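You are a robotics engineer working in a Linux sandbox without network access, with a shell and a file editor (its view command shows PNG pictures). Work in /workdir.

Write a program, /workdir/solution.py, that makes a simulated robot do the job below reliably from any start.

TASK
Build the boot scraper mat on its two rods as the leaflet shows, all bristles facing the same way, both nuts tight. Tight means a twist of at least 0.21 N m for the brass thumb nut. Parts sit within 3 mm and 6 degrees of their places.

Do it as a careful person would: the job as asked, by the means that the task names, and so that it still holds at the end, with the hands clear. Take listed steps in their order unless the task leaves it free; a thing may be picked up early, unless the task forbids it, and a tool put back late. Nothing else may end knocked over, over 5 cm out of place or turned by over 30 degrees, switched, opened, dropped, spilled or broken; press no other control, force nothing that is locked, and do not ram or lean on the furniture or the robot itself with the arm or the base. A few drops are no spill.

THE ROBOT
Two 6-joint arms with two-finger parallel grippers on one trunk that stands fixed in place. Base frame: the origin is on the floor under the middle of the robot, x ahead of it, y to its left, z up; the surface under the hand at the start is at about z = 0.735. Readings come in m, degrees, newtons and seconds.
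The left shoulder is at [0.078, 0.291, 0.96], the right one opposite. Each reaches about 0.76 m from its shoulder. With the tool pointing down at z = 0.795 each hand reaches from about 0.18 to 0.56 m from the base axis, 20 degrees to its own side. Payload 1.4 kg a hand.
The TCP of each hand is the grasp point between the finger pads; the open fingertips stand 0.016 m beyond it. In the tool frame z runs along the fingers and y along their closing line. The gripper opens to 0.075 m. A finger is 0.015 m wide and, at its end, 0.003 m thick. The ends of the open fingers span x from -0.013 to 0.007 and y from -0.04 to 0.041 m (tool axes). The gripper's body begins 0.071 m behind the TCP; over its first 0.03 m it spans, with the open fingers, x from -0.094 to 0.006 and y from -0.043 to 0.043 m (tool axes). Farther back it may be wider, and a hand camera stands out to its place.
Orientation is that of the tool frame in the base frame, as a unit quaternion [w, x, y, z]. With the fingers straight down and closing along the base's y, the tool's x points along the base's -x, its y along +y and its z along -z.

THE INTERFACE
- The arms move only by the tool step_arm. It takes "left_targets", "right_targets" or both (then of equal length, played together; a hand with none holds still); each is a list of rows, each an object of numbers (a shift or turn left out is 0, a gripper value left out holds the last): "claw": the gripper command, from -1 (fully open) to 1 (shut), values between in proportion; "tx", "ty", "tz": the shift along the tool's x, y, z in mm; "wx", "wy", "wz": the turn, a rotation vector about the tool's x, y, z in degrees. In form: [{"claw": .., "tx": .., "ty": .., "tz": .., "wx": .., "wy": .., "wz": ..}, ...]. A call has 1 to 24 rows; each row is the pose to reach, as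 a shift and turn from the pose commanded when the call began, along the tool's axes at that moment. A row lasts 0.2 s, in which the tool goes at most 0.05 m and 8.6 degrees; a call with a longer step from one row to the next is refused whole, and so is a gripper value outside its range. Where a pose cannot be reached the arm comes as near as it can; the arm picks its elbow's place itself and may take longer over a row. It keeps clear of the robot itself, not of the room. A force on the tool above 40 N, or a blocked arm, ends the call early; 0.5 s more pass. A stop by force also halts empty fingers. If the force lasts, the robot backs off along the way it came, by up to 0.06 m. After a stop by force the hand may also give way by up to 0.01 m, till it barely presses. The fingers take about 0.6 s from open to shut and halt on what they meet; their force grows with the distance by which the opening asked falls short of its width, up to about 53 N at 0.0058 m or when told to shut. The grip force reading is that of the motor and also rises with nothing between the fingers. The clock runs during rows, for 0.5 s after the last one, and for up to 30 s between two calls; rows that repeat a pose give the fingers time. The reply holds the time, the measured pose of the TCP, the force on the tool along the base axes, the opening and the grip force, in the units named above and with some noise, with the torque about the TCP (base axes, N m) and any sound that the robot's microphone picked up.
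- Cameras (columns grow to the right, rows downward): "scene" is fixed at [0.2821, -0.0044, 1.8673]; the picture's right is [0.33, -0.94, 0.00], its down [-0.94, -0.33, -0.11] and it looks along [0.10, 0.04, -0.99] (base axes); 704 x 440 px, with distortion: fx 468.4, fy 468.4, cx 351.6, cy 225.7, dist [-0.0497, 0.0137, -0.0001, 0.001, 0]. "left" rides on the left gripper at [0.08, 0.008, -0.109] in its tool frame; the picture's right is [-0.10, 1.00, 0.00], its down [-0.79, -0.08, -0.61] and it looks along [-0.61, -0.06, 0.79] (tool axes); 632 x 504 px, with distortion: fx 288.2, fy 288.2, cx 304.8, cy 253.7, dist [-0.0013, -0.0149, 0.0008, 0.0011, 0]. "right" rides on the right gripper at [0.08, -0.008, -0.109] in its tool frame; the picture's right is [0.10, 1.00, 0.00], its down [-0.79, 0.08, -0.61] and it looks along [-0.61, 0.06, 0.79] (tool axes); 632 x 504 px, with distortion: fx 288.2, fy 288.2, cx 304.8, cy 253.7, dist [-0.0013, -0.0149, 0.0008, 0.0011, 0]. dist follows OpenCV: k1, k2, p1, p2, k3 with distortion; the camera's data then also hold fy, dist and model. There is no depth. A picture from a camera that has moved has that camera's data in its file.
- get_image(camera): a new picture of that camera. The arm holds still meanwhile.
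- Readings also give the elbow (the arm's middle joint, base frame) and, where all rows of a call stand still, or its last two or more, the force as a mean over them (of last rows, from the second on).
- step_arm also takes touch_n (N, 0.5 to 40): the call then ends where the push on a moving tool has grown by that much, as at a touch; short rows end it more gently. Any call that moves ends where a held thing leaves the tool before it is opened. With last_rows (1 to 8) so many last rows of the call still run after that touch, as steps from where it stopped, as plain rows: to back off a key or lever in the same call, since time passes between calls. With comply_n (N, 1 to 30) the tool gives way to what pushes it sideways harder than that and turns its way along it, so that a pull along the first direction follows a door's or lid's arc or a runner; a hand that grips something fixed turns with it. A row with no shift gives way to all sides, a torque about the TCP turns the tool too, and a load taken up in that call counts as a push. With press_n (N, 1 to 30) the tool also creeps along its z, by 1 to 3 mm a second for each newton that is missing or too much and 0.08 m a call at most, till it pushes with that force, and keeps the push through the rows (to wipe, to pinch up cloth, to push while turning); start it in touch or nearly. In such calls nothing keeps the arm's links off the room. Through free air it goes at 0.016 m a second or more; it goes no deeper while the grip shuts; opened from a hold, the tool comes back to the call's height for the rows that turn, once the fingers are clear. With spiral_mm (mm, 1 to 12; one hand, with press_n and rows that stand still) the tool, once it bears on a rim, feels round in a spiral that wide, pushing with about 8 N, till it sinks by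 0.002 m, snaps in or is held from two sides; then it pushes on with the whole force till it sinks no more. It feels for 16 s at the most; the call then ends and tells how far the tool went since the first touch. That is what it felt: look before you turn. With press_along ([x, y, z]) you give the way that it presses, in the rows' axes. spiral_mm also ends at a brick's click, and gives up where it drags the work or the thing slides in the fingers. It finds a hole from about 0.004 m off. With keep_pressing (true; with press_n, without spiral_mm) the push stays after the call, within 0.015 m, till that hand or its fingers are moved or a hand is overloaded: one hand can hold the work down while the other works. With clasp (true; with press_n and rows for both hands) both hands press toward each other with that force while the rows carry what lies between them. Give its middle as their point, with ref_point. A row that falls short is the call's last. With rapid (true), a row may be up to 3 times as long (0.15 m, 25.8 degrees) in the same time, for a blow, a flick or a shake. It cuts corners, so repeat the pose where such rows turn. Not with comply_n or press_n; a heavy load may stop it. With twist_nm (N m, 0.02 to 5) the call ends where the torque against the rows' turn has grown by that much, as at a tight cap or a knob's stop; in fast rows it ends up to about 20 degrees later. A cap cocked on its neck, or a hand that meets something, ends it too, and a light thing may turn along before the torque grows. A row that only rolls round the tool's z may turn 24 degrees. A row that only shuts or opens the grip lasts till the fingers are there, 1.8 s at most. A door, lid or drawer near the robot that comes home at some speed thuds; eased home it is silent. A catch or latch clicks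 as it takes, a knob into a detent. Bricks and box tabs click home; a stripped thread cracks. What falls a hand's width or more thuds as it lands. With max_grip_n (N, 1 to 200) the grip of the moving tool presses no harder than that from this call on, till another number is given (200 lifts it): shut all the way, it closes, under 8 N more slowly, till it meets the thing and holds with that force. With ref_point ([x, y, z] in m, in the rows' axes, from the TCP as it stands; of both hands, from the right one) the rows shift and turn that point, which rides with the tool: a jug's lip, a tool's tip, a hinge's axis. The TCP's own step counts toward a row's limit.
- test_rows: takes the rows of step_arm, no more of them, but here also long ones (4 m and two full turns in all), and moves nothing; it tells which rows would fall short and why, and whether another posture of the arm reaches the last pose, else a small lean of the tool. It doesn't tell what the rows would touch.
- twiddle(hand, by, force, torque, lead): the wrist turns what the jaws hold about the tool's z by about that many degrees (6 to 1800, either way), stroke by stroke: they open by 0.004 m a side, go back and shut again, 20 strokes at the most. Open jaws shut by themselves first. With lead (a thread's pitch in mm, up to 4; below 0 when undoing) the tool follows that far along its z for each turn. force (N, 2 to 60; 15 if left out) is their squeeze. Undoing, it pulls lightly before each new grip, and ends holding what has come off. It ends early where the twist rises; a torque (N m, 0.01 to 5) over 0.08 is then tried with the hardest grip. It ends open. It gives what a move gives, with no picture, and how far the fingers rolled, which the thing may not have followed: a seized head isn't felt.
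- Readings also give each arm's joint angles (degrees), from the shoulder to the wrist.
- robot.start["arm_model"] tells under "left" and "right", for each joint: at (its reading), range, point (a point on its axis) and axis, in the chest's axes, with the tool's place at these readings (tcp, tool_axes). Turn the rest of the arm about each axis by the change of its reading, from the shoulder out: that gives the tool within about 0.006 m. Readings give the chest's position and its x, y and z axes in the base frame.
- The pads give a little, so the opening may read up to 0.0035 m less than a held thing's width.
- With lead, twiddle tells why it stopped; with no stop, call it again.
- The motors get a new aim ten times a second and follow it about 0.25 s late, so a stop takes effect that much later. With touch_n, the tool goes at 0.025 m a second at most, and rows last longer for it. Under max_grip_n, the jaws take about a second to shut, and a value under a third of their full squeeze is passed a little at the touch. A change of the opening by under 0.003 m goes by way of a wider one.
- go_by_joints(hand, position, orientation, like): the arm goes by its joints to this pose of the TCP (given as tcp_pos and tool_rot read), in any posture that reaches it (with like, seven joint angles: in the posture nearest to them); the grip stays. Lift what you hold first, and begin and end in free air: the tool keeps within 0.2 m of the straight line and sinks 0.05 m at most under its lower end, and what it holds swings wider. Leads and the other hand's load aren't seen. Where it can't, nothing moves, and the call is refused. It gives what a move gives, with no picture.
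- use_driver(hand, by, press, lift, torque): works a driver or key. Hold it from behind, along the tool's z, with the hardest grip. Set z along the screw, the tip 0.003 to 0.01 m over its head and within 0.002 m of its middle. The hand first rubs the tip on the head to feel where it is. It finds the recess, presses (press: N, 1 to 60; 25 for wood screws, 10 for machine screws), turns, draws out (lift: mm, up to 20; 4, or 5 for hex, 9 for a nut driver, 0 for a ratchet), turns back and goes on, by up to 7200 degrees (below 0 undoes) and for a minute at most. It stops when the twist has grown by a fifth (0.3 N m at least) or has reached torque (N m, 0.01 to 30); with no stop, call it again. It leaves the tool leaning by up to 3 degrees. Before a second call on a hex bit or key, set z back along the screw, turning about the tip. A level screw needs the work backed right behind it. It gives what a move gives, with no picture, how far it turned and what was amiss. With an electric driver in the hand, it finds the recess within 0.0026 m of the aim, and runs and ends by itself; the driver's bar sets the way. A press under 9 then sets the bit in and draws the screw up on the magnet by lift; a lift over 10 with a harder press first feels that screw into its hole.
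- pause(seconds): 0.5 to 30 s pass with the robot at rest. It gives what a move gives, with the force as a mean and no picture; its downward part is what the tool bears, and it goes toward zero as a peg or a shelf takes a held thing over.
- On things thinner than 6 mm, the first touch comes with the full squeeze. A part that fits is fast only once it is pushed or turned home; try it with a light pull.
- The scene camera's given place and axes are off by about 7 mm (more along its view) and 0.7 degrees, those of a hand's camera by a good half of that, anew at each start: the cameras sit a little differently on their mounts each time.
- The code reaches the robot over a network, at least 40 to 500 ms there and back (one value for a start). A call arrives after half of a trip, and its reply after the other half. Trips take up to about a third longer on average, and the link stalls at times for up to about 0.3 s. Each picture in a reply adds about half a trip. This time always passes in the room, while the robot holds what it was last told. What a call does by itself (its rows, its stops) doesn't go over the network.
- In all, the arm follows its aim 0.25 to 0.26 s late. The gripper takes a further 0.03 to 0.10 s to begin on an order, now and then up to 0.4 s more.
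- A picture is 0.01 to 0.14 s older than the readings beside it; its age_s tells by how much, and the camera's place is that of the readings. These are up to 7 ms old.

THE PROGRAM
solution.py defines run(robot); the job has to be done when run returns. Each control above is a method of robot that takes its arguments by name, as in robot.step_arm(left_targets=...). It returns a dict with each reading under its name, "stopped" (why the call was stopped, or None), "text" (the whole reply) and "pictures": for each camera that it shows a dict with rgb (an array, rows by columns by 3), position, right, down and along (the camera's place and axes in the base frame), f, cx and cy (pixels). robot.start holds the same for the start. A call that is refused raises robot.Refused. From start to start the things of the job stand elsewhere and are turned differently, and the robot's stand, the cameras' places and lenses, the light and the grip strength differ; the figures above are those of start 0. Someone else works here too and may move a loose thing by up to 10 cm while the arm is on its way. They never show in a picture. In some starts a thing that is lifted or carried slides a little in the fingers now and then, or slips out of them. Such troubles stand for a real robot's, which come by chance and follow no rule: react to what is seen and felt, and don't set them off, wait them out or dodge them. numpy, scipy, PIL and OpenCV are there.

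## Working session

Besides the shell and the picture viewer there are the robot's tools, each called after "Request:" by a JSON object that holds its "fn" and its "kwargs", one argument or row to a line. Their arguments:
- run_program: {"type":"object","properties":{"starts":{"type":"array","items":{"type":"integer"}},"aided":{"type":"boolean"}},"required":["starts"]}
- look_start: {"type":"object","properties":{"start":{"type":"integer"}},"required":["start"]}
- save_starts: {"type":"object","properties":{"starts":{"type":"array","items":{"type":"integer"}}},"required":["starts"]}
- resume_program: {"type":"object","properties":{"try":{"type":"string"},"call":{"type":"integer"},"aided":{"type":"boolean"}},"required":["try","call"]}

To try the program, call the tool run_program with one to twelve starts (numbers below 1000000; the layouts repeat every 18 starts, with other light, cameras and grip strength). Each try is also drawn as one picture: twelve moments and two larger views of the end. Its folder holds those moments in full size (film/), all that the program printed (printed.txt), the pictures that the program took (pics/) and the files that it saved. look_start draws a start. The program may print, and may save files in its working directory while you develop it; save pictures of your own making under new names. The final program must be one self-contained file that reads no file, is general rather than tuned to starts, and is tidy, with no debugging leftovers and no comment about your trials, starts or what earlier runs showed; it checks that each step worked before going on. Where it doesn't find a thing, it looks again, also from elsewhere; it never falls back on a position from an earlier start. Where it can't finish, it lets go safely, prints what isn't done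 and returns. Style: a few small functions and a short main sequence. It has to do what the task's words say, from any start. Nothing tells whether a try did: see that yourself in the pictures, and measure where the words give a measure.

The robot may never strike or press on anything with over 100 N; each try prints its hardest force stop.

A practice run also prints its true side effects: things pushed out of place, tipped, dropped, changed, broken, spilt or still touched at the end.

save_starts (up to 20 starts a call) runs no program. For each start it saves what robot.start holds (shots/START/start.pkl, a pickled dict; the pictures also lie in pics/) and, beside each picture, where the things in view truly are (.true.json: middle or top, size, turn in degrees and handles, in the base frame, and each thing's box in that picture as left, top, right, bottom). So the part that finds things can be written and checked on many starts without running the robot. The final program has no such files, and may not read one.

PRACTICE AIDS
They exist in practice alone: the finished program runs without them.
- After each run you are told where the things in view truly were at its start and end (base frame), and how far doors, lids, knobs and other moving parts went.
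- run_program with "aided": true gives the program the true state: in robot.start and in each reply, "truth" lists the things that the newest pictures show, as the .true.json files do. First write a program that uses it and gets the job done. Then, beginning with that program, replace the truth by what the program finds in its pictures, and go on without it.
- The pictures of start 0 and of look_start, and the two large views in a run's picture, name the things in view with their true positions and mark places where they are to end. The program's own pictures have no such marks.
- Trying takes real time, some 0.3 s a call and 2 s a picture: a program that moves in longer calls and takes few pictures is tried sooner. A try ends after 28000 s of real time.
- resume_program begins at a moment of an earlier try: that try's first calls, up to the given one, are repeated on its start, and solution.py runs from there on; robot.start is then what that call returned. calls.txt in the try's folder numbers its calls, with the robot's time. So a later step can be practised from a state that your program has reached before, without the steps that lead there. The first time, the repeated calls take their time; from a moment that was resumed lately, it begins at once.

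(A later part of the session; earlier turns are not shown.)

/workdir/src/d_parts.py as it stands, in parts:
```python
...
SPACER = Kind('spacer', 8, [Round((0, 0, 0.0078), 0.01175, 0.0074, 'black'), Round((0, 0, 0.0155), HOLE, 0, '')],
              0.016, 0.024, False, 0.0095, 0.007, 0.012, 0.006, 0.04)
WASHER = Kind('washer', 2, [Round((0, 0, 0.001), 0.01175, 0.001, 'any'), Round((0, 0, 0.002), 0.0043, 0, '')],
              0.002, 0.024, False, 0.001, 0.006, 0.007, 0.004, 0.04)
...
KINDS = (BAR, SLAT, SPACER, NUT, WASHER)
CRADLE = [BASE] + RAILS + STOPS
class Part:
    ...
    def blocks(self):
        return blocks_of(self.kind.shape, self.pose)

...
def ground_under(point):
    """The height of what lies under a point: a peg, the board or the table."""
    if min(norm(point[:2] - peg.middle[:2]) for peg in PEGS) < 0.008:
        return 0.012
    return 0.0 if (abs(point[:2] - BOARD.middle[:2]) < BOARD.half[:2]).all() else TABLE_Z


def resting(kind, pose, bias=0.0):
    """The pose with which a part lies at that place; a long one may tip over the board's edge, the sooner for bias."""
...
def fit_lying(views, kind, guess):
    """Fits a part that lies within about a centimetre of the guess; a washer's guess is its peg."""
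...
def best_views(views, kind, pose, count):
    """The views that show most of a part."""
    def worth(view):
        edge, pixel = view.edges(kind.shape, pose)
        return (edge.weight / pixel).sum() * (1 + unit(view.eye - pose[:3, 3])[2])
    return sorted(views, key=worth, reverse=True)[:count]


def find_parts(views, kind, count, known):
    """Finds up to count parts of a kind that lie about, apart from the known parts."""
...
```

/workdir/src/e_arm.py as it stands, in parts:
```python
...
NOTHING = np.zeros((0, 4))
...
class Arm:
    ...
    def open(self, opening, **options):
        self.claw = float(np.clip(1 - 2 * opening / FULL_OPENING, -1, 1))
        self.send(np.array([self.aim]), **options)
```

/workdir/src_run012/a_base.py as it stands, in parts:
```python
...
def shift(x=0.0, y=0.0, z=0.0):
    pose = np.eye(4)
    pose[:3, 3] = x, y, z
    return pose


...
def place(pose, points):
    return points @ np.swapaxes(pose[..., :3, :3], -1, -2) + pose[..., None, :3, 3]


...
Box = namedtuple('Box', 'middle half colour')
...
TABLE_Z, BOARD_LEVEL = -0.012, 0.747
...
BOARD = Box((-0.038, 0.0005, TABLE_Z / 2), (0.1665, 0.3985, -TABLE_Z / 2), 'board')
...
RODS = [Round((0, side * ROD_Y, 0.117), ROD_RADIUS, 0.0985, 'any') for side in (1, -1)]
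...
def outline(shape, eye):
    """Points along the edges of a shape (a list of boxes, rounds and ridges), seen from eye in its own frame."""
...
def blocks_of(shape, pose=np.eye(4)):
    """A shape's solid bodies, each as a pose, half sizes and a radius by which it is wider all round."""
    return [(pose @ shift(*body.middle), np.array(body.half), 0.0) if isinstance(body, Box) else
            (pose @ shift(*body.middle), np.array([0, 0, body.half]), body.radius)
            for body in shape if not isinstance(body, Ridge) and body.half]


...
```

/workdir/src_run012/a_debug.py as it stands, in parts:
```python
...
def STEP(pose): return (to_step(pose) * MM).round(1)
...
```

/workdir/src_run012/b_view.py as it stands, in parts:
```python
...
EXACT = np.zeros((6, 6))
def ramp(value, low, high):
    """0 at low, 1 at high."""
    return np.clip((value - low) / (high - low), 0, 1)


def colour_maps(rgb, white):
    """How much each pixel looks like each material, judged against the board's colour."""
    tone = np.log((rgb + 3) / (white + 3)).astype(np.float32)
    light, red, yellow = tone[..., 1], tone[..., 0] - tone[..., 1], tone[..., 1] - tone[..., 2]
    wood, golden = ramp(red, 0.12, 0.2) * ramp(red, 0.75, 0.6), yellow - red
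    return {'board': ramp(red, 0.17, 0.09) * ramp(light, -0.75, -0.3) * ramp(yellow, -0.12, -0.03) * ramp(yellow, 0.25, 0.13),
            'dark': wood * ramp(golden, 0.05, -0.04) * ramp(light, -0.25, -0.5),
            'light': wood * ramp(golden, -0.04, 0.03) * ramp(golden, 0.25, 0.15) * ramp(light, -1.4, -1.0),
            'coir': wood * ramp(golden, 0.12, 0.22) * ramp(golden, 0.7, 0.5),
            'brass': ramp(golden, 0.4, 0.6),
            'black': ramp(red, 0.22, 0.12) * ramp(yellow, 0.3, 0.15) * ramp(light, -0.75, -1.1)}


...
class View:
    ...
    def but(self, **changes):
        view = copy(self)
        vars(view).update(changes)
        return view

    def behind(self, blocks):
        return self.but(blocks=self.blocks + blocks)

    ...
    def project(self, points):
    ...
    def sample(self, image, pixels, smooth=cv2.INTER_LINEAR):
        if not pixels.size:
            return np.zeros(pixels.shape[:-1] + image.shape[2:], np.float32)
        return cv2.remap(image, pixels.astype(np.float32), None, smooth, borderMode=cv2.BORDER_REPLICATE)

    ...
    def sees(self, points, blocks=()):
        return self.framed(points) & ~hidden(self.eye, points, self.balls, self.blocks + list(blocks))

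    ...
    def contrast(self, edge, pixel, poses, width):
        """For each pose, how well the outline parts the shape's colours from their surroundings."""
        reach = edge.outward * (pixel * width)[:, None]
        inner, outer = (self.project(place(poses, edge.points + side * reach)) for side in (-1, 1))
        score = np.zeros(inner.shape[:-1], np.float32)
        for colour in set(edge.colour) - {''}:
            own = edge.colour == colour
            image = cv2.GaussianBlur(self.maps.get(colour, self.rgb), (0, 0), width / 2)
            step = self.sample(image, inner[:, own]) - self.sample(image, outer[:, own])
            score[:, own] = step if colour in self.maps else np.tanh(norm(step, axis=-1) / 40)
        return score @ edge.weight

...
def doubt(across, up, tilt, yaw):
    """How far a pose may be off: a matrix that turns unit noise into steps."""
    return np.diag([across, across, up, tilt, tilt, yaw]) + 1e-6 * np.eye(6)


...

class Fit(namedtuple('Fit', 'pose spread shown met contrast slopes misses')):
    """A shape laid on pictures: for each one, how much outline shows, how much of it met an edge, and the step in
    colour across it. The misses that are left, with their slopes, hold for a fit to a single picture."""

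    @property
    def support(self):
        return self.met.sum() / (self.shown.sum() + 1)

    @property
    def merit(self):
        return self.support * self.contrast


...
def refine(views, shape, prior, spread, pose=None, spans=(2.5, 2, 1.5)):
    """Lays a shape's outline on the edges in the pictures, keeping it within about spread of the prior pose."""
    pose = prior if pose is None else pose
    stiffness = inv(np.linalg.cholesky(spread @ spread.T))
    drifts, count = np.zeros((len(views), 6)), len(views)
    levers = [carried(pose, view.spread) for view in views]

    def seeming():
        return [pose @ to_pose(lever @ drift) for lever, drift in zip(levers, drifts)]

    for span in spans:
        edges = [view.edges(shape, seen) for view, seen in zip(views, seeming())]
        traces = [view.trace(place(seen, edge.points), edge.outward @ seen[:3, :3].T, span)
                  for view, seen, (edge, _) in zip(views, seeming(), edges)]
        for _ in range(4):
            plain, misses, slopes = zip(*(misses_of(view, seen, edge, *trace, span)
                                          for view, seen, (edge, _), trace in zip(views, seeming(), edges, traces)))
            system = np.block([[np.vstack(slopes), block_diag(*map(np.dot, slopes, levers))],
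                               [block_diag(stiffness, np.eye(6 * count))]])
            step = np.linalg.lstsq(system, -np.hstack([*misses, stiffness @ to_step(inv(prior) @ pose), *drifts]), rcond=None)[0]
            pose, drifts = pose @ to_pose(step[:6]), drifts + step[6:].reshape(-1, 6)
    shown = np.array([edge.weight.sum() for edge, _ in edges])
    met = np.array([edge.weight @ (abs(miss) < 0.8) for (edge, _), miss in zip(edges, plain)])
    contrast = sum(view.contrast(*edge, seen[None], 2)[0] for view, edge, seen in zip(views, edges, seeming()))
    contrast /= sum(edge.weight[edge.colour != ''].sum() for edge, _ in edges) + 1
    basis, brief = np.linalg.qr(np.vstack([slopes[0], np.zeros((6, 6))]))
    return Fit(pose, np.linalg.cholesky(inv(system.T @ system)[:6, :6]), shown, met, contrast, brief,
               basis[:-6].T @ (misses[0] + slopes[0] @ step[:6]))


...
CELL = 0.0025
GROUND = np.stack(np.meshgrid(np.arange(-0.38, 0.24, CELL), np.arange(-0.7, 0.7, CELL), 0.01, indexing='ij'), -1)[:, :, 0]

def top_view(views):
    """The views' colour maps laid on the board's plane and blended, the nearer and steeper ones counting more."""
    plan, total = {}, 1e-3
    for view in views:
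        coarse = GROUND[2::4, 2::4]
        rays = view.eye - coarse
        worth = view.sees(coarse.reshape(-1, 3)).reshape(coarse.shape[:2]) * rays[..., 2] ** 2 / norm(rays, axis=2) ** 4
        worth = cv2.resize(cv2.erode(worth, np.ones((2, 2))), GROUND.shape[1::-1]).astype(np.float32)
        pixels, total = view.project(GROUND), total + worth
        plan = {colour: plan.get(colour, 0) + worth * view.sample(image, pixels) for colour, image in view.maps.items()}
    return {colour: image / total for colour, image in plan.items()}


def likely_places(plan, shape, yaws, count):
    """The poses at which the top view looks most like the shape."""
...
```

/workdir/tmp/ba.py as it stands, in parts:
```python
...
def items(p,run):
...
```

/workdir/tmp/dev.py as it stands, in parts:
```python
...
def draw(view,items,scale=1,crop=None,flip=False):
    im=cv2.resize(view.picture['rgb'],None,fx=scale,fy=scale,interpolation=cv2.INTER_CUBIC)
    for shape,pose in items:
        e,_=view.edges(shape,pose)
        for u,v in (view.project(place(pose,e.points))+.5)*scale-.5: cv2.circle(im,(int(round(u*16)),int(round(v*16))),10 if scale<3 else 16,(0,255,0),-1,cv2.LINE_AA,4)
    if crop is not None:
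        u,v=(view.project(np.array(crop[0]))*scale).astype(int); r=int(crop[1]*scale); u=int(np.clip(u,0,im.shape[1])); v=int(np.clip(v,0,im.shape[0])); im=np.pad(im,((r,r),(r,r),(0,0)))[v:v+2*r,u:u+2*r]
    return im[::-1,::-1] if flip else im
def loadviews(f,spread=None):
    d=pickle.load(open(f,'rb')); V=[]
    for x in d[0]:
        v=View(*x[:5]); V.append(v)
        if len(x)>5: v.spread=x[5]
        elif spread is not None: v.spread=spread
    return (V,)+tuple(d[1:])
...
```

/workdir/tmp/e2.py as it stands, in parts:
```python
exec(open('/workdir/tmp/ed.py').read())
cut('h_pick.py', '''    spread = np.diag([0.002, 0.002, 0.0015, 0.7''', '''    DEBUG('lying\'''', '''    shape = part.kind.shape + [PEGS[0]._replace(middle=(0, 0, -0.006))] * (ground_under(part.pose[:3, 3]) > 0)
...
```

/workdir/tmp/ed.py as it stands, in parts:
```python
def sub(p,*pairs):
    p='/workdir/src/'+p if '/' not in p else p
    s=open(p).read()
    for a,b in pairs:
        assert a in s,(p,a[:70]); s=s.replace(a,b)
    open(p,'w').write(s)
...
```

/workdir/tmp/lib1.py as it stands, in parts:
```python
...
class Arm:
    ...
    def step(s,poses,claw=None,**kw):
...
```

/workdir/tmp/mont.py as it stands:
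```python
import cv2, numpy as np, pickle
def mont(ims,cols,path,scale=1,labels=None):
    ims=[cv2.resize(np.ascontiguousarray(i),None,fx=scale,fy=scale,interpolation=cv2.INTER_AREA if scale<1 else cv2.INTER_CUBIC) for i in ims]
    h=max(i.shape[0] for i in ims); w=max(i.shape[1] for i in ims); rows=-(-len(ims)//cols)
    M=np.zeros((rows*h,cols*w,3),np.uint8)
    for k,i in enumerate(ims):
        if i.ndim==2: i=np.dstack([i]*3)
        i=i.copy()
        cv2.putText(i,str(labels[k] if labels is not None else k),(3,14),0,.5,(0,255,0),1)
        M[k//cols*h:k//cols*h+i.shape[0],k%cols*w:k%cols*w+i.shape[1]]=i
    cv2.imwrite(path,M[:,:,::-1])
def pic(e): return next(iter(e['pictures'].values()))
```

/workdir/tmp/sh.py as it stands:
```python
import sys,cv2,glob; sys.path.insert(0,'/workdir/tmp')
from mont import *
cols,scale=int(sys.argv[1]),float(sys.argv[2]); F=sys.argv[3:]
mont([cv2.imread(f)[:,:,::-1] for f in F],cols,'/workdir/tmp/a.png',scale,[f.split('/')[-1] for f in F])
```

View /workdir/tmp/a.png

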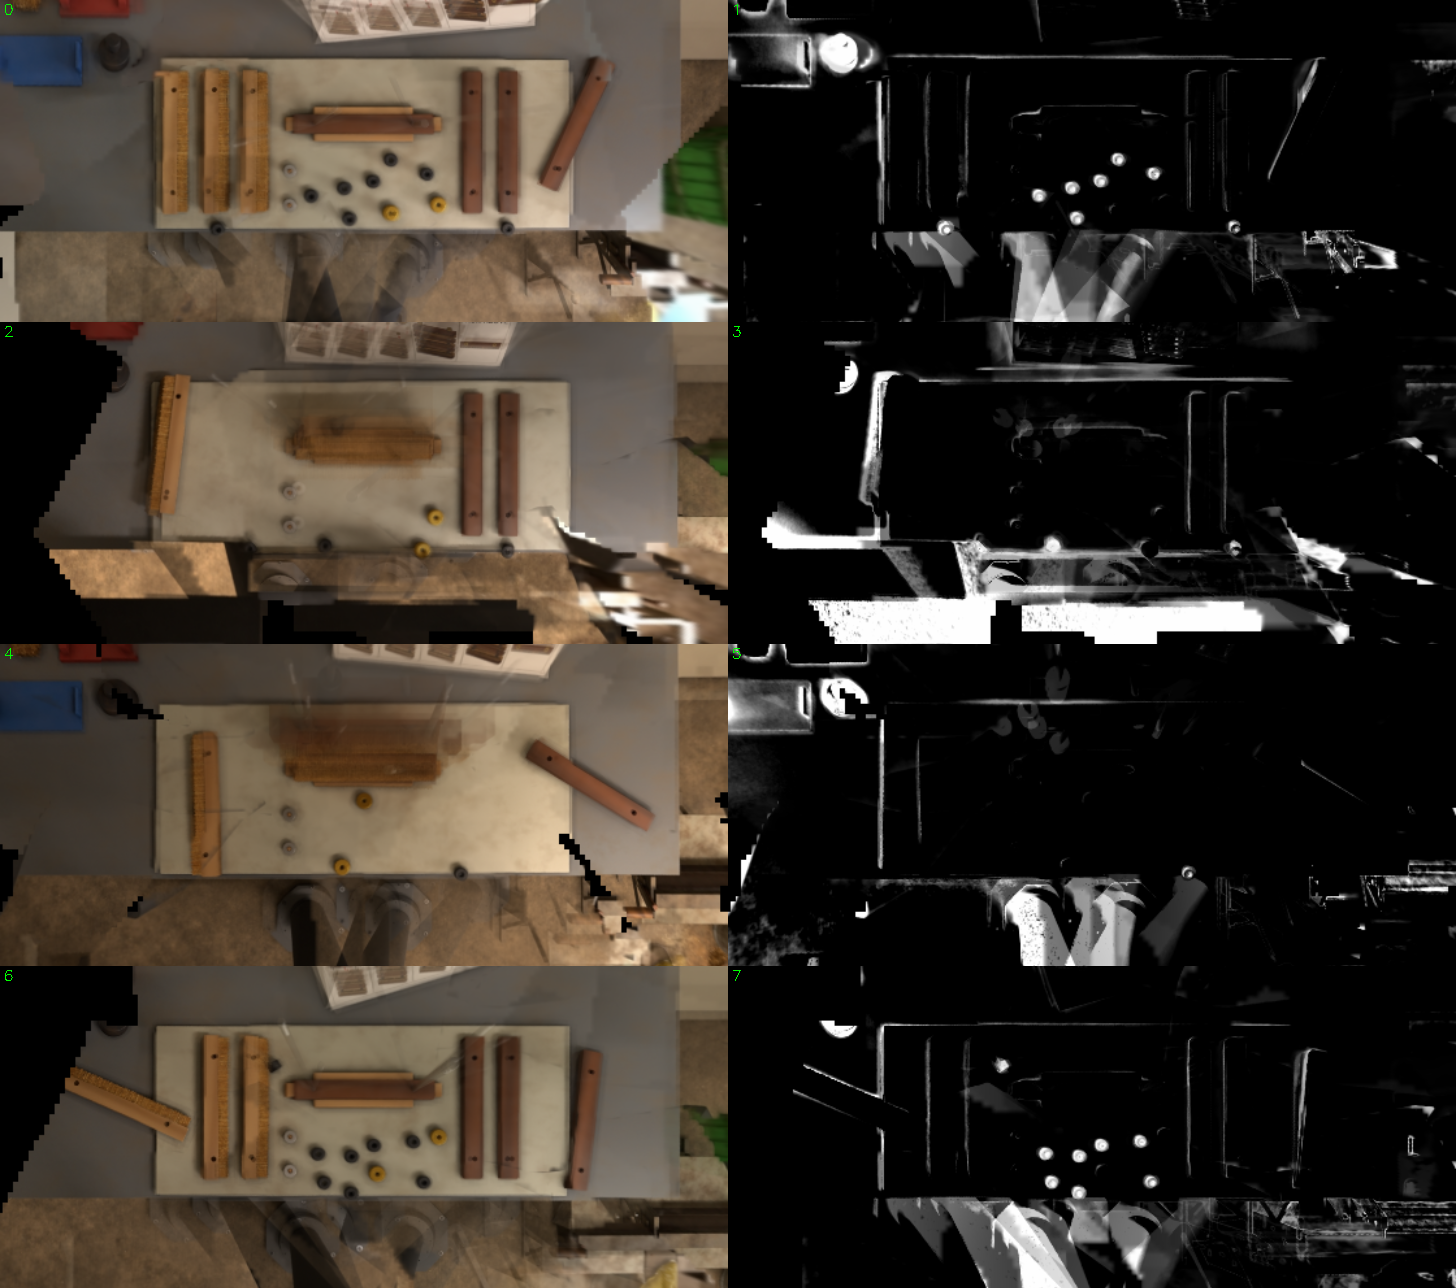

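```bash
cd /workdir && grep -h " fix " runs/014*/debug.txt | awk '{s=$6; if (s<0.4) a++; else if (s<0.5) b++; else if (s<0.6) c++; else d++} END{print a,b,c,d}'; for s in 37 41 49 51 52; do grep " fix " runs/014_start$s/debug.txt | awk -v r=$s '$6<0.5{print r, $0}' | sed 's/  */ /g' | cut -c1-120 | tail -6; done; python3 tmp/sh.py 1 1.2 runs/014_start52/v*_1130_fix.jpg
```

```text
11 29 216 2105
37 [32 62s c12] fix right 0.43 0.3 [43.] [-1.1 0.2 -1.1 0. 0.1 -0. ] sd [1. 0.6 0.9 0.1 0.1 0.1]
37 [32 62s c12] fix right 0.18 0.16 [33.] [-3.1 2.1 -0.1 0.1 0.2 0. ] sd [1.4 0.5 1.2 0.1 0.1 0.2]
37 [498 1213s c193] fix left 0.44 0.69 [26.] [-1.3 0.5 -1.6 0.1 0.2 -0. ] sd [0.7 0.7 0.2 0.1 0.2 0.1]
37 [508 1227s c195] fix left 0.4 0.51 [9.] [-1.2 -0.1 -0.4 0. 0.1 -0.1] sd [0.7 0.9 1.1 0.1 0.2 0.1]
37 [805 1953s c289] fix left 0.49 0.58 [123.] [ 0.6 -0.3 0.3 -0.1 -0. 0. ] sd [0.3 0.5 0.2 0.1 0.1 0.1]
37 [809 1960s c290] fix left 0.38 0.52 [120.] [ 0.7 0.5 -0.2 -0. 0. 0.1] sd [0.2 0.3 0.2 0.1 0.1 0.1]
41 [483 1002s c200] fix left 0.44 0.11 [15.] [-0.2 -0. -0.1 0. -0. -0. ] sd [1.2 0.8 1.6 0.1 0.2 0.2]
41 [1311 2675s c388] fix left 0.49 0.55 [156.] [ 1. 0.6 0.6 -0.1 -0. 0.1] sd [0.4 0.2 0.1 0. 0.1 0.1]
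49 [659 1463s c270] fix right 0.45 0.59 [35.] [-0.8 -0.5 -0.5 -0. 0.1 -0. ] sd [0.5 0.5 0.6 0.1 0.1 0.1]
49 [670 1487s c276] fix left 0.49 0.48 [151.] [ 1.3 1.3 -2. 0.2 -0. 0.2] sd [0.2 0.2 0.3 0.1 0.1 0.1]
49 [899 1991s c319] fix right 0.47 0.6 [197.] [-0.4 -0.5 -1.4 -0.1 0.1 -0.1] sd [0.2 0.3 0.3 0.1 0.1 0.1]
49 [919 2011s c323] fix right 0.48 0.56 [236.] [-0.4 -0.1 -0.8 -0. 0.1 -0.1] sd [0.2 0.3 0.3 0.1 0.1 0.1]
49 [929 2024s c326] fix right 0.38 0.51 [266.] [-0.1 0.5 -0.2 0. 0. 0. ] sd [0.2 0.3 0.2 0.1 0.1 0.1]
49 [949 2048s c332] fix right 0.47 0.5 [300.] [-1.2 0.7 -1.3 -0.1 0.1 0.2] sd [0.2 0.3 0.2 0.1 0. 0. ]
51 [765 1626s c285] fix left 0.47 0.37 [227.] [-0.2 -0.5 0.3 0.1 -0.1 -0.2] sd [0.2 0.3 0.3 0.1 0.1 0.1]
51 [770 1634s c286] fix left 0.44 0.38 [211.] [ 0.1 -0. 0. 0.1 -0. -0.1] sd [0.2 0.4 0.3 0.1 0.1 0.1]
52 [417 933s c192] fix left 0.27 0.68 [97.] [ 0. -2.3 1.2 -0.2 -0.1 -0.2] sd [0.3 0.5 0.3 0.1 0.1 0.1]
52 [1130 2367s c351] fix left 0.46 0.51 [196.] [ 6.7 -1.6 3.6 -0.4 -0.7 0.2] sd [0.2 0.5 0.3 0. 0.1 0.1]
```

View /workdir/tmp/a.png

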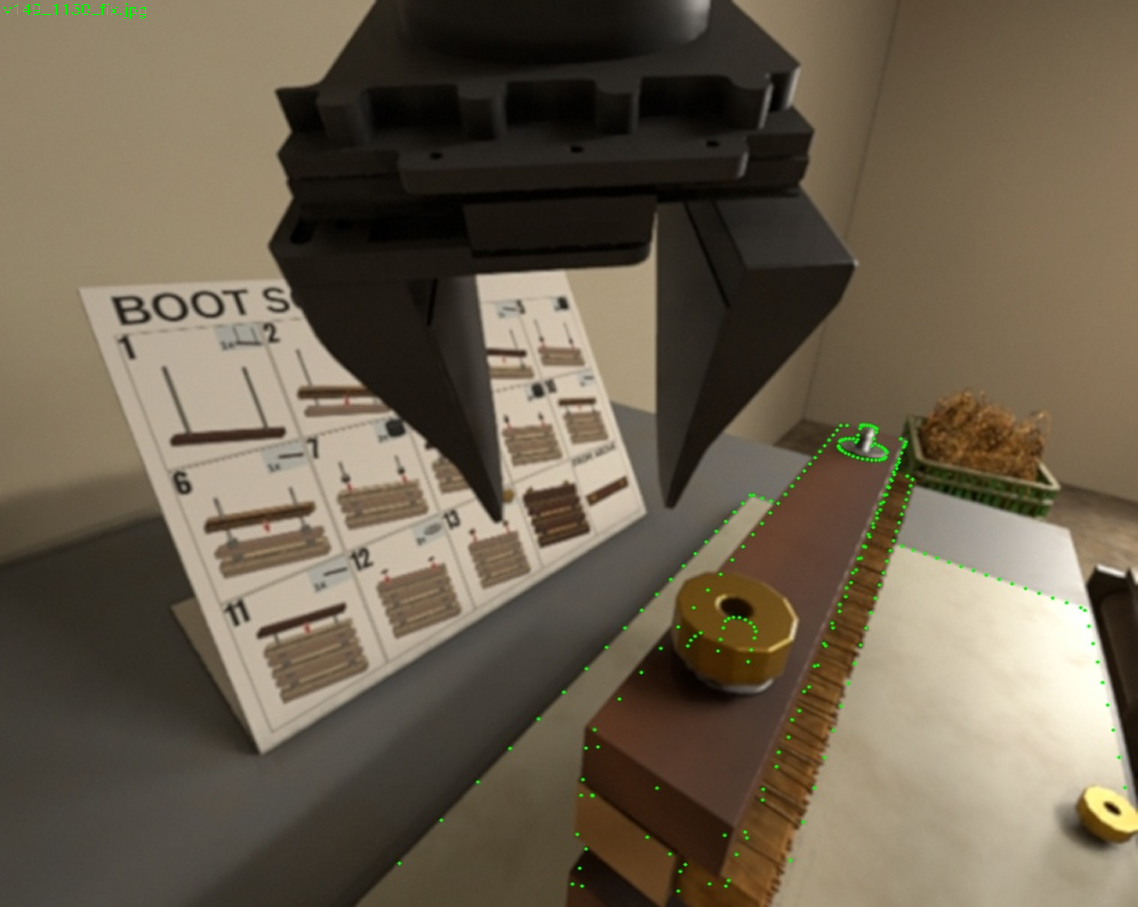

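```bash
cd /workdir && cp -r src src_run014 && cat tmp/ed.py && ls runs/*/w*stock.pkl | wc -l && ls runs/*/w*lying.pkl | wc -l && ls runs/*/w*held.pkl | wc -l && ls runs/*/w*seated.pkl | wc -l && du -sh runs && df -h /workdir | tail -1; ls runs/*/w*stock.pkl | sed 's/runs\///;s/_stock.pkl//' | tr '\n' ' '; cat tmp/t21.py; cat tmp/fake.py tmp/t14.py
```

```text
def sub(p,*pairs):
    p='/workdir/src/'+p if '/' not in p else p
    s=open(p).read()
    for a,b in pairs:
        assert a in s,(p,a[:70]); s=s.replace(a,b)
    open(p,'w').write(s)
def cut(p,a,b,new):
    p='/workdir/src/'+p if '/' not in p else p
    s=open(p).read(); i=s.index(a); j=s.index(b,i) if b else len(s); open(p,'w').write(s[:i]+new+s[j:])

def rep(p,a,b): sub(p,(a,b))
68
278
1454
222
6.9G	runs
/dev/vda        252G  8.5G   73G  11% /
012_start18/w1162 012_start18/w1455 012_start18/w1485 012_start18/w150 012_start18/w1513 012_start18/w1671 012_start18/w1698 012_start18/w1724 012_start18/w1751 012_start18/w37 012_start18/w931 012_start22/w302 012_start22/w32 012_start22/w761 012_start22/w991 012_start27/w1143 012_start27/w1175 012_start27/w32 012_start35/w1228 012_start35/w193 012_start35/w33 012_start35/w935 013_start27/w1127 013_start27/w1159 014_start37/w32 014_start37/w709 014_start38/w101 014_start38/w132 014_start38/w162 014_start38/w192 014_start38/w37 014_start38/w727 014_start38/w754 014_start38/w781 014_start38/w808 014_start38/w851 014_start38/w877 014_start38/w916 014_start39/w42 014_start39/w712 014_start39/w758 014_start39/w784 014_start39/w810 014_start39/w836 014_start39/w871 014_start39/w900 014_start41/w39 014_start42/w32 014_start42/w94 014_start46/w34 014_start48/w316 014_start48/w32 014_start48/w599 014_start48/w631 014_start48/w658 014_start48/w689 014_start48/w803 014_start48/w829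 014_start48/w867 014_start48/w901 014_start48/w928 014_start48/w961 014_start48/w988 014_start49/w32 014_start49/w541 014_start51/w33 014_start52/w1159 014_start52/w32 from dev import *
import dev,re
out=[]
dev.DEBUG=lambda *a: out.append(a)
for f in sorted(glob.glob('runs/01[23]_*/w*_lying.pkl'),key=lambda f:(f.split('/')[1],int(re.findall(r'w(\d+)_',f)[0]))):
    (v,),name,pose=loadviews(f)
    part=Part(next(k for k in KINDS if k.name==name),pose)
    class C:
        def snap(s,a): return v
        def screens(s,p): return []
    n=int(re.findall(r'w(\d+)_',f)[0])
    old=[l for l in open(f.rsplit('/',1)[0]+'/debug.txt') if l.startswith('[%d '%n) and ' lying ' in l][0].split('lying')[1].strip()
    try: seeming_pose(C(),None,part); r=''
    except Lost: r='LOST'
    a=out[-1]; o=np.array(re.findall(r'\[([^\]]*)\]',old)[1].split(),float)
    if r or name=='washer' or norm((a[5]-o)[:3])>1 or a[3]<0.6: print(f[5:16],n,old[:70],'->',a[2],a[3],a[5][:3],r)
from dev import *
TR=pickle.load(open('tmp/truth.pkl','rb'))
class Fake:
    """kinematic stand-in: the arm is where it is told"""
    def __init__(s,start):
        s.start=pickle.load(open(f'shots/{start}/start.pkl','rb')); s.pose={h:read_pose(s.start,h) for h in('left','right')}; s.w={'left':.075,'right':.075}; s.t=0; s.n=0; s.held={'left':0,'right':0}
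    def reply(s):
        r={'stopped':None,'text':'','t':s.t}
        for h,T in s.pose.items(): r.update({h+'_tcp_pos':T[:3,3],h+'_tool_rot':np.roll(Rotation.from_matrix(T[:3,:3]).as_quat(),1),h+'_grip_width':s.w[h],h+'_contact_force':[0,0,0]})
        return r
    def step_arm(s,**k):
        for h in s.pose:
            rows=k.get(h+'_targets')
            if rows:
                assert len(rows)<=24
                P=to_pose([[0]*6]+[[r[x]/(1e3 if x[0]=='t' else 1) for x in ROW_KEYS] for r in rows]); d=to_step(inv(P[:-1])@P[1:])
                assert norm(d[:,:3],axis=1).max()<.05 and norm(d[:,3:],axis=1).max()<8.6,d
                s.pose[h]=s.pose[h]@P[-1]; s.w[h]=max(.0375*(1-rows[-1]['claw']),s.held[h]); s.t+=.2*len(rows)+.6; s.n+=1
        return s.reply()
def fake_cell(start):
    robot=Fake(start); cell=Cell(robot); x0,y0,ts=TR[start]
    for a in cell.arms: a.model.fixture=shift(x0,y0,.747)
    K={'bar':BAR,'slat':SLAT,'spacer':SPACER,'washer':WASHER}
    for t in ts:
        k=K[t['name'].split()[-1]]; T=shift(t['centre'][0]-x0,t['centre'][1]-y0)@turn(2,t['yaw']+90)@shift(.005*(k is BAR))
        cell.parts.append(Part(k,resting(k,T)))
    return cell
# whole job on a kinematic stand-in
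from fake import *
import dev, traceback
NUTS=pickle.load(open('tmp/nuts.pkl','rb'))
STATE["loud"]=False; dev.FRICTION[:]=0
def run_fake(s,verbose=False):
    cell=fake_cell(s); cell.keep_out=[]; robot=cell.robot
    cell.parts+=[Part(NUT,resting(NUT,shift(*p))) for p in NUTS[s]]
    for a in cell.arms: a.view=View(robot.start['pictures'][a.name],np.eye(4),np.full(3,140.))
    def snap(self,arm): return arm.view.but(pose=arm.tool@arm.model.mount,balls=np.vstack([*arm.balls(),*arm.other.balls()]))
    Cell.snap=snap; Cell.look=snap
    dev.seeming_pose=lambda c,a,p:p.pose
    dev.measure_held=lambda *a:None
    def close(arm,part,width,force=200):
        robot.held[arm.name]=width; arm.open(0); arm.load,arm.hold,arm.width=part,inv(arm.tool)@part.pose,arm.opening; return True
    dev.close_on=close
    def found(cell,part,seat): watch(cell,min(cell.arms, key=lambda arm: norm((arm.tool - seat)[:3, 3])),part,seat); return True
    dev.find_on_rods=found; count=[0]
    def tw(a,s): count[0]+=1; return 0.02*(count[0]%30)
    dev.twist=tw
    log=[]
    def dbg(*a):
        if verbose: print(*a)
        if a[0]=='pick': log.append('%s%s%.0f'%(a[1][0].upper(),a[2][:2],a[3]))
        if a[0]=='put down': log.append('PUT')
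        if a[0]=='lowered': log.append('d%.0f'%(a[1]*1e3))
        if a[0]=='meeting': log.append('n%d'%a[5])
        if a[0]=='strokes': log.append('s%s%d'%(a[1][0],7.5*a[2]-7.5))
    dev.DEBUG=dbg
    for a in cell.arms: a.follow(a.joints+[0,-10,0,0,0,0])
    todo=list(seats())
    if os.environ.get('NUTS'):
        cell.parts=[p for p in cell.parts if p.kind is NUT]
        for k,seat in todo[:-2]:
            p=Part(k,seat); p.placed=True; cell.parts.append(p)
        todo=todo[-2:]
    rescue_small_parts(cell); log.append('|')
    for kind,seat in todo:
        for k in range(4):
            try: mount(cell,kind,seat); break
            except Failed as e:
                log.append('<<%s>>'%e)
                if verbose: traceback.print_exc()
        else: break
        log.append('|')
    print(s,np.round(TR[s][:2],2),'t%.0f n%d'%(robot.t,robot.n),' '.join(log).replace(' |','|'),flush=True)
    return cell
if __name__=='__main__':
    for s in map(int,sys.argv[1:]): run_fake(s,len(sys.argv)==2)
```

```bash
cd /workdir && cat > tmp/t24.py <<'E'
from dev import *
import re
rows={'spacer':[], 'slat':[], 'bristle bar':[]}
for f in sorted(glob.glob('runs/01[24]_*/w*_lying.pkl')+glob.glob('runs/01[24]_*/w*_seated.pkl')):
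    V,name,pose=loadviews(f)
    if name not in rows: continue
    v=V[-1].but(spread=EXACT); kind=next(k for k in KINDS if k.name==name)
    fit=refine([v],kind.shape,pose,doubt(0.003,0.002,1,0.5),spans=(6,4,3,2,1.5))
    if fit.support<0.65: continue
    if name=='spacer':
        e=(inv(fit.pose)@v.pose)[:3,3]; a=np.arctan2(e[1],e[0])+np.linspace(-1,1,9)
        P=np.vstack([np.c_[0.0117*np.cos(a),0.0117*np.sin(a),0*a+0.008],np.c_[0.008*np.cos(a),0.008*np.sin(a),0*a+0.0155]])
    else: P=np.c_[np.full(18,0.005),np.linspace(-.08,.08,18),np.full(18,kind.height)]
    P=place(fit.pose,P); ok=v.sees(P)
    if ok.sum()<6: continue
    c=v.sample(v.rgb,v.project(P[ok])[None])[0]; t=np.log((c+3)/(v.white+3))
    rows[name].append(np.median(np.c_[t[:,1],t[:,0]-t[:,1],t[:,1]-t[:,2]],0))
for k,r in rows.items():
    print(k,len(r)); print(np.percentile(r,[0,3,10,50,90,97,100],axis=0).T.round(2))
E
OMP_NUM_THREADS=1 python3 tmp/t24.py
```

```text
spacer 203
[[-2.11 -1.98 -1.75 -1.39 -1.18 -1.06 -0.45]
 [-0.09 -0.06 -0.03  0.01  0.06  0.1   0.16]
 [-0.14 -0.13 -0.12 -0.08  0.01  0.09  0.14]]
slat 69
[[-1.54 -1.2  -1.11 -0.9  -0.63 -0.42 -0.33]
 [ 0.05  0.09  0.19  0.37  0.41  0.42  0.43]
 [-0.15 -0.09  0.02  0.21  0.29  0.35  0.38]]
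bristle bar 70
[[-0.75 -0.56 -0.46 -0.27 -0.13 -0.04  0.04]
 [ 0.07  0.16  0.19  0.23  0.26  0.28  0.3 ]
 [-0.06  0.17  0.29  0.32  0.37  0.38  0.42]]
```

```bash
cd /workdir && cat > tmp/e1.py <<'E'
exec(open('/workdir/tmp/ed.py').read())
sub('b_view.py',
('''    """How much each pixel looks like each material, judged against the board's colour."""''',
 '''    """How much each pixel looks like each material, judged against the board's colour.

    Black has no upper end, so that a black thing stands out in shadow too."""'''),
('''    return {'board': ramp''','''    maps = {'board': ramp'''),
("""            'black': ramp(red, 0.22, 0.12) * ramp(yellow, 0.3, 0.15) * ramp(light, -0.75, -1.1)}
""","""            'black': np.maximum(-light - 1.5 * np.maximum(red - 0.1, 0), -0.2)}
    return {colour: image.astype(np.float16) for colour, image in maps.items()}
"""),
("image = cv2.GaussianBlur(self.maps.get(colour, self.rgb), (0, 0), width / 2)","image = cv2.GaussianBlur(np.float32(self.maps.get(colour, self.rgb)), (0, 0), width / 2)"),
("score[:, own] = step if colour in self.maps","score[:, own] = step.clip(-1, 1) if colour in self.maps"),
("view.sample(image, pixels) for colour, image in view.maps.items()}","view.sample(np.float32(image), pixels)\n                for colour, image in view.maps.items()}"),
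("np.arange(-0.38, 0.24, CELL)","np.arange(-0.22, 0.24, CELL)"),
("'pose spread shown met contrast slopes misses'","'pose spread shown met weakest contrast slopes misses'"),
('''how much of it met an edge, and the step in
    colour across it. The misses that are left, with their slopes, hold for a fit to a single picture."""''',
'''and how much of it met an edge; the share that
    met one among the edges that fix it along its least sure axis; and the step in colour across the outline.
    The misses that are left, with their slopes, hold for a fit to a single picture."""'''),
("""    shown = np.array([edge.weight.sum() for edge, _ in edges])
    met = np.array([edge.weight @ (abs(miss) < 0.8) for (edge, _), miss in zip(edges, plain)])
""","""    shown = np.array([edge.weight @ edge.outward ** 2 for edge, _ in edges])
    met = np.array([edge.weight * (abs(miss) < 0.8) @ edge.outward ** 2 for (edge, _), miss in zip(edges, plain)])
    weakest = ((met.sum(0) + 1) / (shown.sum(0) + 2)).min()
"""),
("[:6, :6]), shown, met, contrast, brief,\n               basis","[:6, :6]), shown.sum(1), met.sum(1), weakest, contrast,\n               brief, basis"),
)
sub('d_parts.py',
('''    """The height of what lies under a point: a peg, the board or the table."""''','''    """The height of what lies under a point: a peg, the board or the table; in front, they end together."""'''),
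("return 0.0 if (abs(point[:2] - BOARD.middle[:2]) < BOARD.half[:2]).all() else TABLE_Z","x, y = point[:2] - BOARD.middle[:2]\n    return 0.0 if x < BOARD.half[0] and abs(y) < BOARD.half[1] else TABLE_Z"))
E
python3 tmp/e1.py; cat > tmp/t25.py <<'E'
# spacer finding on all stock dumps
from dev import *
import dev,re
out=[]
dev.DEBUG=lambda *a: out.append(a)
kind=next(k for k in KINDS if k.name.endswith(sys.argv[1]))
for f in sys.argv[2:]:
    (V,)=loadviews(f); out.clear(); n=int(re.findall(r'w(\d+)_',f)[0]); t=time.time()
    old=[l.split(kind.name)[1].split() for l in open(f.rsplit('/',1)[0]+'/debug.txt') if l.startswith('[%d '%n) and '] '+kind.name in l]
    if not old: continue
    count=len(old)-3*(kind is not WASHER)
    find_parts([v.behind(blocks_of(CRADLE+RODS)) for v in V],kind,count,[])
    print(f[5:-10],count,'old',' '.join('%.0f'%(100*float(o[2])) for o in old),'| new',' '.join('%.0f/%.0f%s'%(100*a[2],100*a[3],'' if a[5] else 'x') for a in out),'%.0fs'%(time.time()-t),flush=True)
E
(OMP_NUM_THREADS=1 python3 tmp/t25.py spacer runs/014_start{37,38,39,41,42}/w*stock.pkl > tmp/o1.txt &  OMP_NUM_THREADS=1 python3 tmp/t25.py spacer runs/014_start{46,48,49,51,52}/w*stock.pkl runs/012*/w3?_stock.pkl > tmp/o2.txt; wait); cat tmp/o1.txt tmp/o2.txt
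```

```text
014_start37/w32 8 old 96 92 91 92 87 90 87 87 17 19 9 | new 93/96 85/91 84/88 81/90 77/92 79/85 73/87 66/91 23/32 24/24 16/14 4s
014_start38/w101 8 old 91 87 85 94 96 88 92 50 27 18 11 | new 88/96 83/94 83/92 85/88 84/87 86/85 63/93 69/49 43/37 26/25 32/14 4s
014_start38/w132 8 old 89 95 80 93 82 78 96 40 25 19 16 | new 85/95 85/96 84/89 82/82 83/80 69/93 76/77 81/43 28/29 20/36 23/28 4s
014_start38/w162 8 old 94 97 96 97 92 97 92 47 23 36 15 | new 88/97 90/95 85/97 85/96 82/97 87/91 70/97 74/46 25/35 28/27 18/23 5s
014_start38/w192 8 old 88 91 89 81 96 93 84 43 28 27 14 | new 82/89 81/91 77/93 81/87 84/84 84/81 64/96 63/44 29/19 19/23 14/23 4s
014_start38/w37 8 old 98 91 97 96 90 93 85 89 9 9 9 | new 94/97 92/98 89/96 87/93 87/91 86/88 88/85 72/90 32/28 27/22 16/26 5s
014_start38/w727 1 old 30 29 23 17 | new 57/31 62/23 25/30 23/19 3s
014_start38/w754 1 old 38 37 26 7 | new 57/37 46/30 31/26 20/22 2s
014_start38/w781 1 old 32 22 28 10 | new 61/30 26/37 33/23 29/26 2s
014_start38/w808 1 old 43 27 26 13 | new 66/41 39/26 29/20 19/19 3s
014_start38/w851 1 old 43 30 25 19 | new 52/43 30/19 23/21 20/18 2s
014_start38/w877 1 old 46 16 15 16 | new 53/41 41/37 32/35 36/26 2s
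014_start38/w916 1 old 59 32 22 25 | new 76/61 59/27 28/23 24/21 2s
014_start39/w42 8 old 95 95 93 95 95 88 97 36 38 23 14 | new 93/94 92/95 89/95 82/96 81/97 83/88 74/92 73/93 31/43 20/22 13/27 4s
014_start39/w712 1 old 36 17 19 23 | new 51/95 69/42 45/21 31/22 2s
014_start39/w758 1 old 25 22 19 21 | new 50/88 31/23 31/18 21/17 2s
014_start39/w784 1 old 21 27 7 10 | new 62/38 28/20 21/20 19/17 2s
014_start39/w810 1 old 26 23 10 4 | new 55/68 35/27 26/27 27/25 2s
014_start39/w836 1 old 66 17 20 16 | new 57/95 34/26 31/27 47/16 2s
014_start39/w871 1 old 19 32 11 14 | new 45/87 34/29 37/19 22/23 2s
014_start39/w900 1 old 42 28 26 19 | new 44/41 37/36 33/28 27/19 2s
014_start41/w39 8 old 95 94 82 93 74 93 90 94 47 21 11 | new 77/94 74/93 72/94 71/95 68/93 75/83 65/89 61/75 36/30 27/30 17/21 4s
014_start42/w32 8 old 95 94 94 93 89 81 92 96 19 18 10 | new 91/95 90/93 86/93 83/91 78/94 82/89 78/80 60/96 37/32 27/28 20/25 4s
014_start42/w94 8 old 94 96 86 80 77 92 80 39 89 33 32 | new 87/95 82/96 77/86 80/80 80/76 74/76 58/92 47/39 34/31 22/24 20/25 4s
014_start46/w34 8 old 94 92 93 84 84 72 53 37 20 21 16 | new 88/94 84/92 77/93 74/85 70/85 66/88 48/63 45/40 39/30 32/24 25/19 4s
014_start48/w316 6 old 84 80 94 87 78 76 12 12 6 | new 79/87 80/85 78/80 63/96 77/78 66/76 35/35 19/26x 22/11 3s
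014_start48/w32 8 old 93 85 92 94 85 91 74 71 20 12 8 | new 89/93 81/94 84/85 78/85 69/91 59/77 51/77 60/43 37/32 44/23 41/21 4s
014_start48/w599 3 old 83 34 27 18 10 7 | new 66/83 57/81 51/59 26/34 28/32 40/19 3s
014_start48/w631 3 old 32 24 17 23 16 16 | new 55/79 51/46 38/36 36/23 31/18 15/29 3s
014_start48/w658 3 old 91 78 31 24 13 11 | new 74/91 45/79 46/47 32/31 33/28 24/28 3s
014_start48/w689 3 old 93 78 79 30 25 14 | new 65/90 70/79 54/78 31/15 12/31 11/31x 3s
014_start48/w803 2 old 25 17 26 14 14 | new 62/70 55/69 31/30 40/20 29/26 3s
014_start48/w829 2 old 90 74 21 13 13 | new 72/90 55/75 40/33 38/24 24/18 2s
014_start48/w867 2 old 84 58 47 14 11 | new 62/83 49/53 20/49 26/32 20/24 3s
014_start48/w901 2 old 34 28 25 20 15 | new 59/29 33/41 43/30 38/24 31/22 2s
014_start48/w928 2 old 75 11 11 11 10 | new 69/85 69/73 34/37 27/32 37/16 3s
014_start48/w961 2 old 65 22 18 23 19 | new 40/81 43/40 37/35 34/28 47/18 3s
014_start48/w988 2 old 86 67 18 32 16 | new 65/87 67/81 38/35 37/31 13/41 3s
014_start49/w32 8 old 92 88 86 84 83 66 79 23 9 9 9 | new 87/88 81/91 78/87 77/84 70/82 71/66 57/82 59/79 27/17 27/17 25/18 5s
014_start49/w541 1 old 72 20 21 22 | new 72/69 34/24 28/26 23/19 2s
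014_start51/w33 8 old 90 88 92 95 85 78 87 92 31 26 22 | new 89/92 82/95 87/85 76/92 71/90 78/79 69/86 66/91 44/53 24/45 26/24 5s
014_start52/w32 8 old 90 92 89 86 90 87 83 80 59 15 9 | new 88/92 88/89 80/91 78/90 82/86 80/83 71/87 63/77 53/36 26/27 25/28 4s
012_start18/w37 8 old 92 84 88 86 87 88 82 16 12 8 8 | new 84/89 82/91 88/83 81/88 80/87 75/85 64/82 57/83 34/41 18/27 16/28 5s
012_start22/w32 8 old 94 84 87 88 87 78 88 95 15 8 5 | new 87/94 81/95 83/86 80/88 80/83 80/78 68/89 63/87 27/27 22/26 21/26 4s
012_start27/w32 8 old 97 91 93 89 91 90 91 95 30 27 33 | new 88/97 85/91 83/93 84/90 83/90 77/95 73/91 69/88 54/18 31/30 31/28 4s
012_start35/w33 8 old 87 92 94 92 96 92 90 81 26 29 24 | new 89/94 86/96 86/92 80/91 78/92 79/87 78/80 67/92 33/29 24/33 19/25 4s
```

```bash
cd /workdir && cat > tmp/t26.py <<'E'
from dev import *
import dev,re
ims=[]
for f,xy in (('014_start39/w784',None),('014_start39/w900',None),('014_start42/w94',(-.2013,-.2773)),('014_start48/w32',(-.197,.218)),('014_start48/w631',(-.197,.218)),('014_start48/w901',(-.197,.218))):
    (V,)=loadviews('runs/'+f+'_stock.pkl'); V=[v.behind(blocks_of(CRADLE+RODS)) for v in V]
    xy=xy or (-.203,-.188)
    G=likely_places(top_view(V),SPACER.shape,[0],20); k=np.argmin([norm(g[:2,3]-xy) for g in G]); g=resting(SPACER,G[k])
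    W=best_views(V,SPACER,g,4); fit=fit_lying(W,SPACER,g); f2=refine(W,SPACER.shape,shift(*xy),doubt(.004,.0005,.5,0),spans=(4,3,2,1.5))
    print(f,k,STEP(g)[:3],STEP(fit.pose)[:3],round(fit.support,2),round(fit.contrast,2),'true',STEP(f2.pose)[:3],round(f2.support,2),round(f2.contrast,2),(f2.met/(f2.shown+1)).round(2))
    ims+=[cv2.resize(draw(v,[(SPACER.shape,fit.pose)],5,(fit.pose[:3,3],28)),(280,280)) for v in W]
mont(ims,4,'tmp/a.png',1.0)
E
OMP_NUM_THREADS=1 python3 tmp/t26.py
```

```text
014_start39/w784 5 [-200. -185.    0.] [-203.  -187.7    0.1] 0.82 0.61 true [-203.  -187.7    0.1] 0.82 0.61 [0.79 0.86 0.   0.  ]
014_start39/w900 7 [-202.5 -185.     0. ] [-201.7 -185.5    0.6] 0.55 0.43 true [-202.9 -187.3    0.4] 0.86 0.36 [0.84 0.88 0.67 0.  ]
014_start42/w94 8 [-197.5 -275.     0. ] [-196.9 -273.    -0.4] 0.41 0.44 true [-201.3 -277.3    0.4] 0.88 0.36 [0.79 0.87 0.93 0.87]
014_start48/w32 6 [-197.5  222.5    0. ] [-197.3  218.4   -0.5] 0.68 0.59 true [-196.9  218.3   -0.5] 0.76 0.59 [0.54 0.85 0.81 0.81]
014_start48/w631 13 [-195.  225.    0.] [-202.2  223.2   -0.2] 0.37 0.42 true [-197.8  218.    -1.1] 0.62 0.41 [0.21 0.66 0.77 0.91]
014_start48/w901 3 [-197.5  220.     0. ] [-197.7  222.2   -0.1] 0.3 0.59 true [-198.5  216.7    0.3] 0.79 0.58 [0.6  0.96 0.   0.  ]
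```

View /workdir/tmp/a.png

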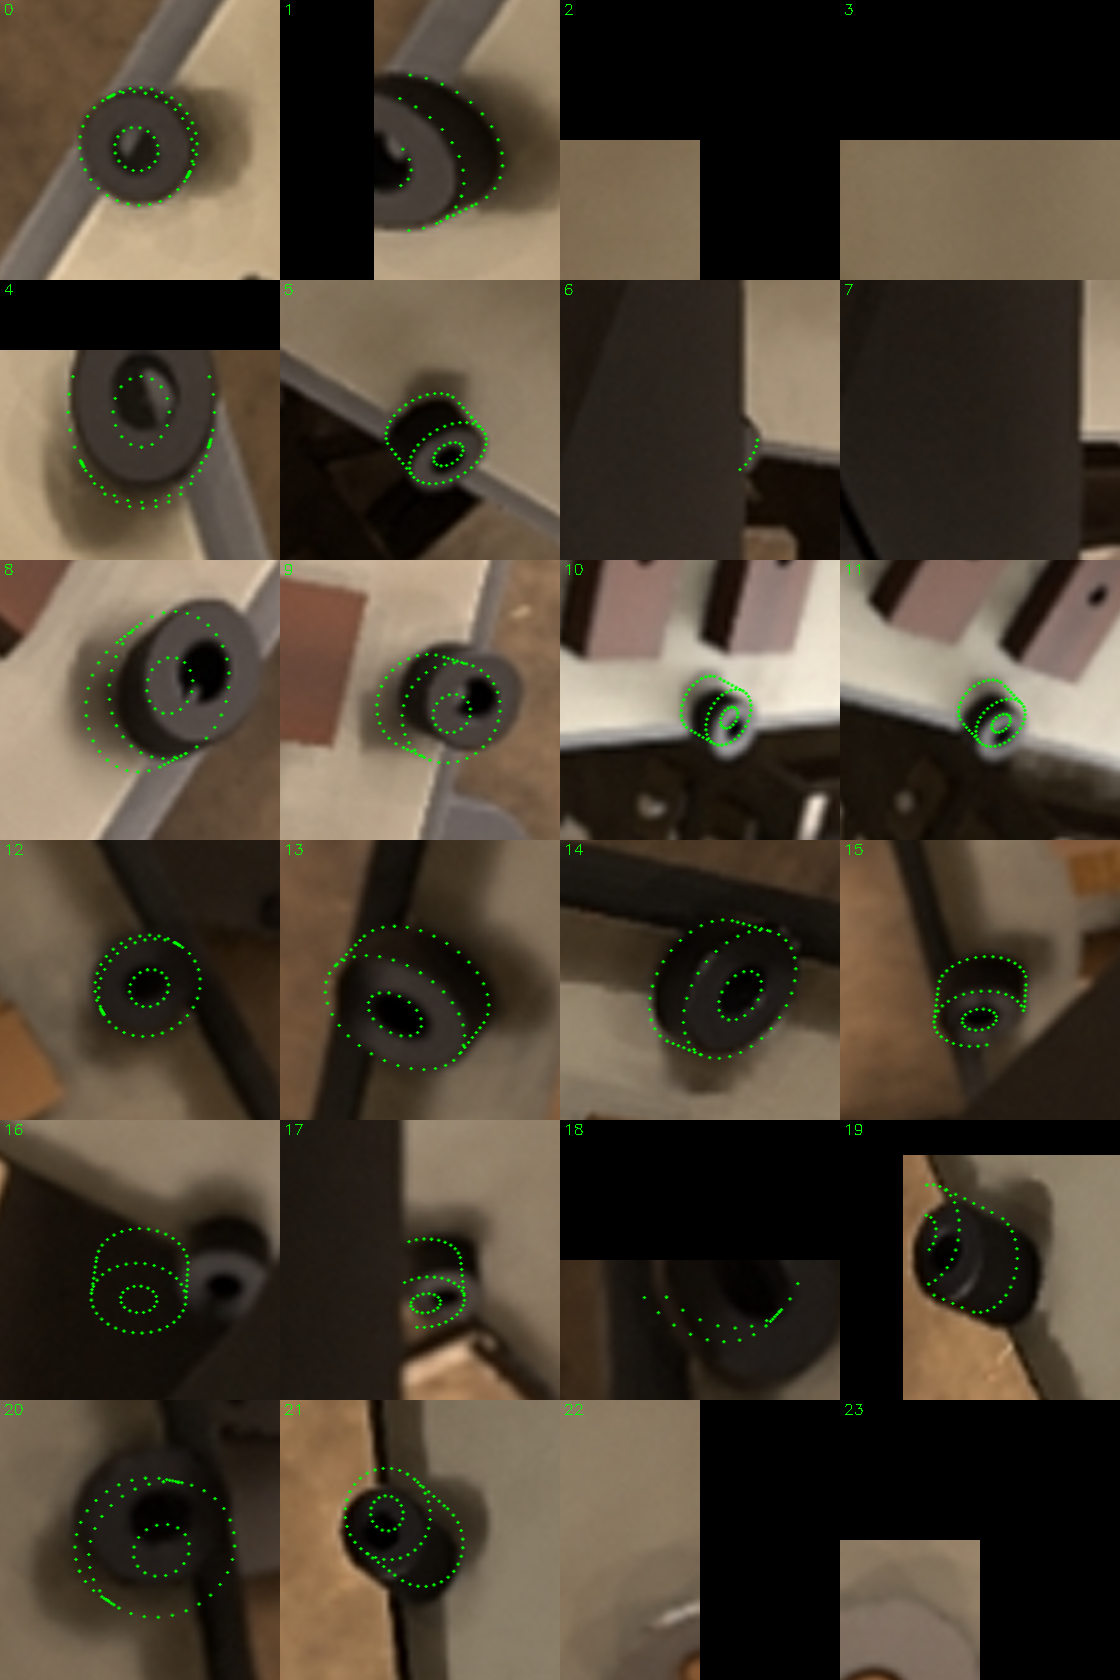

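```bash
cd /workdir && cat > tmp/t27.py <<'E'
from dev import *
ims=[]
(V,)=loadviews('runs/014_start48/w631_stock.pkl'); V=[v.behind(blocks_of(CRADLE+RODS)) for v in V]
g=shift(-.197,.218)
W=best_views(V,SPACER,g,4)
(V2,)=loadviews('runs/014_start48/w32_stock.pkl')
for v in W[:2]+W[3:]+V2[2:5]:
    pose,half,_=v.blocks[0]
    sh=[Box((0,0,0),tuple(half),'any')]
    ims.append(draw(v.but(blocks=[],balls=NOTHING),[(sh,pose),(SPACER.shape,g)],1.2,flip=True))
mont(ims,3,'tmp/a.png',1.0)
E
OMP_NUM_THREADS=1 python3 tmp/t27.py
```

```text
(no output)
```

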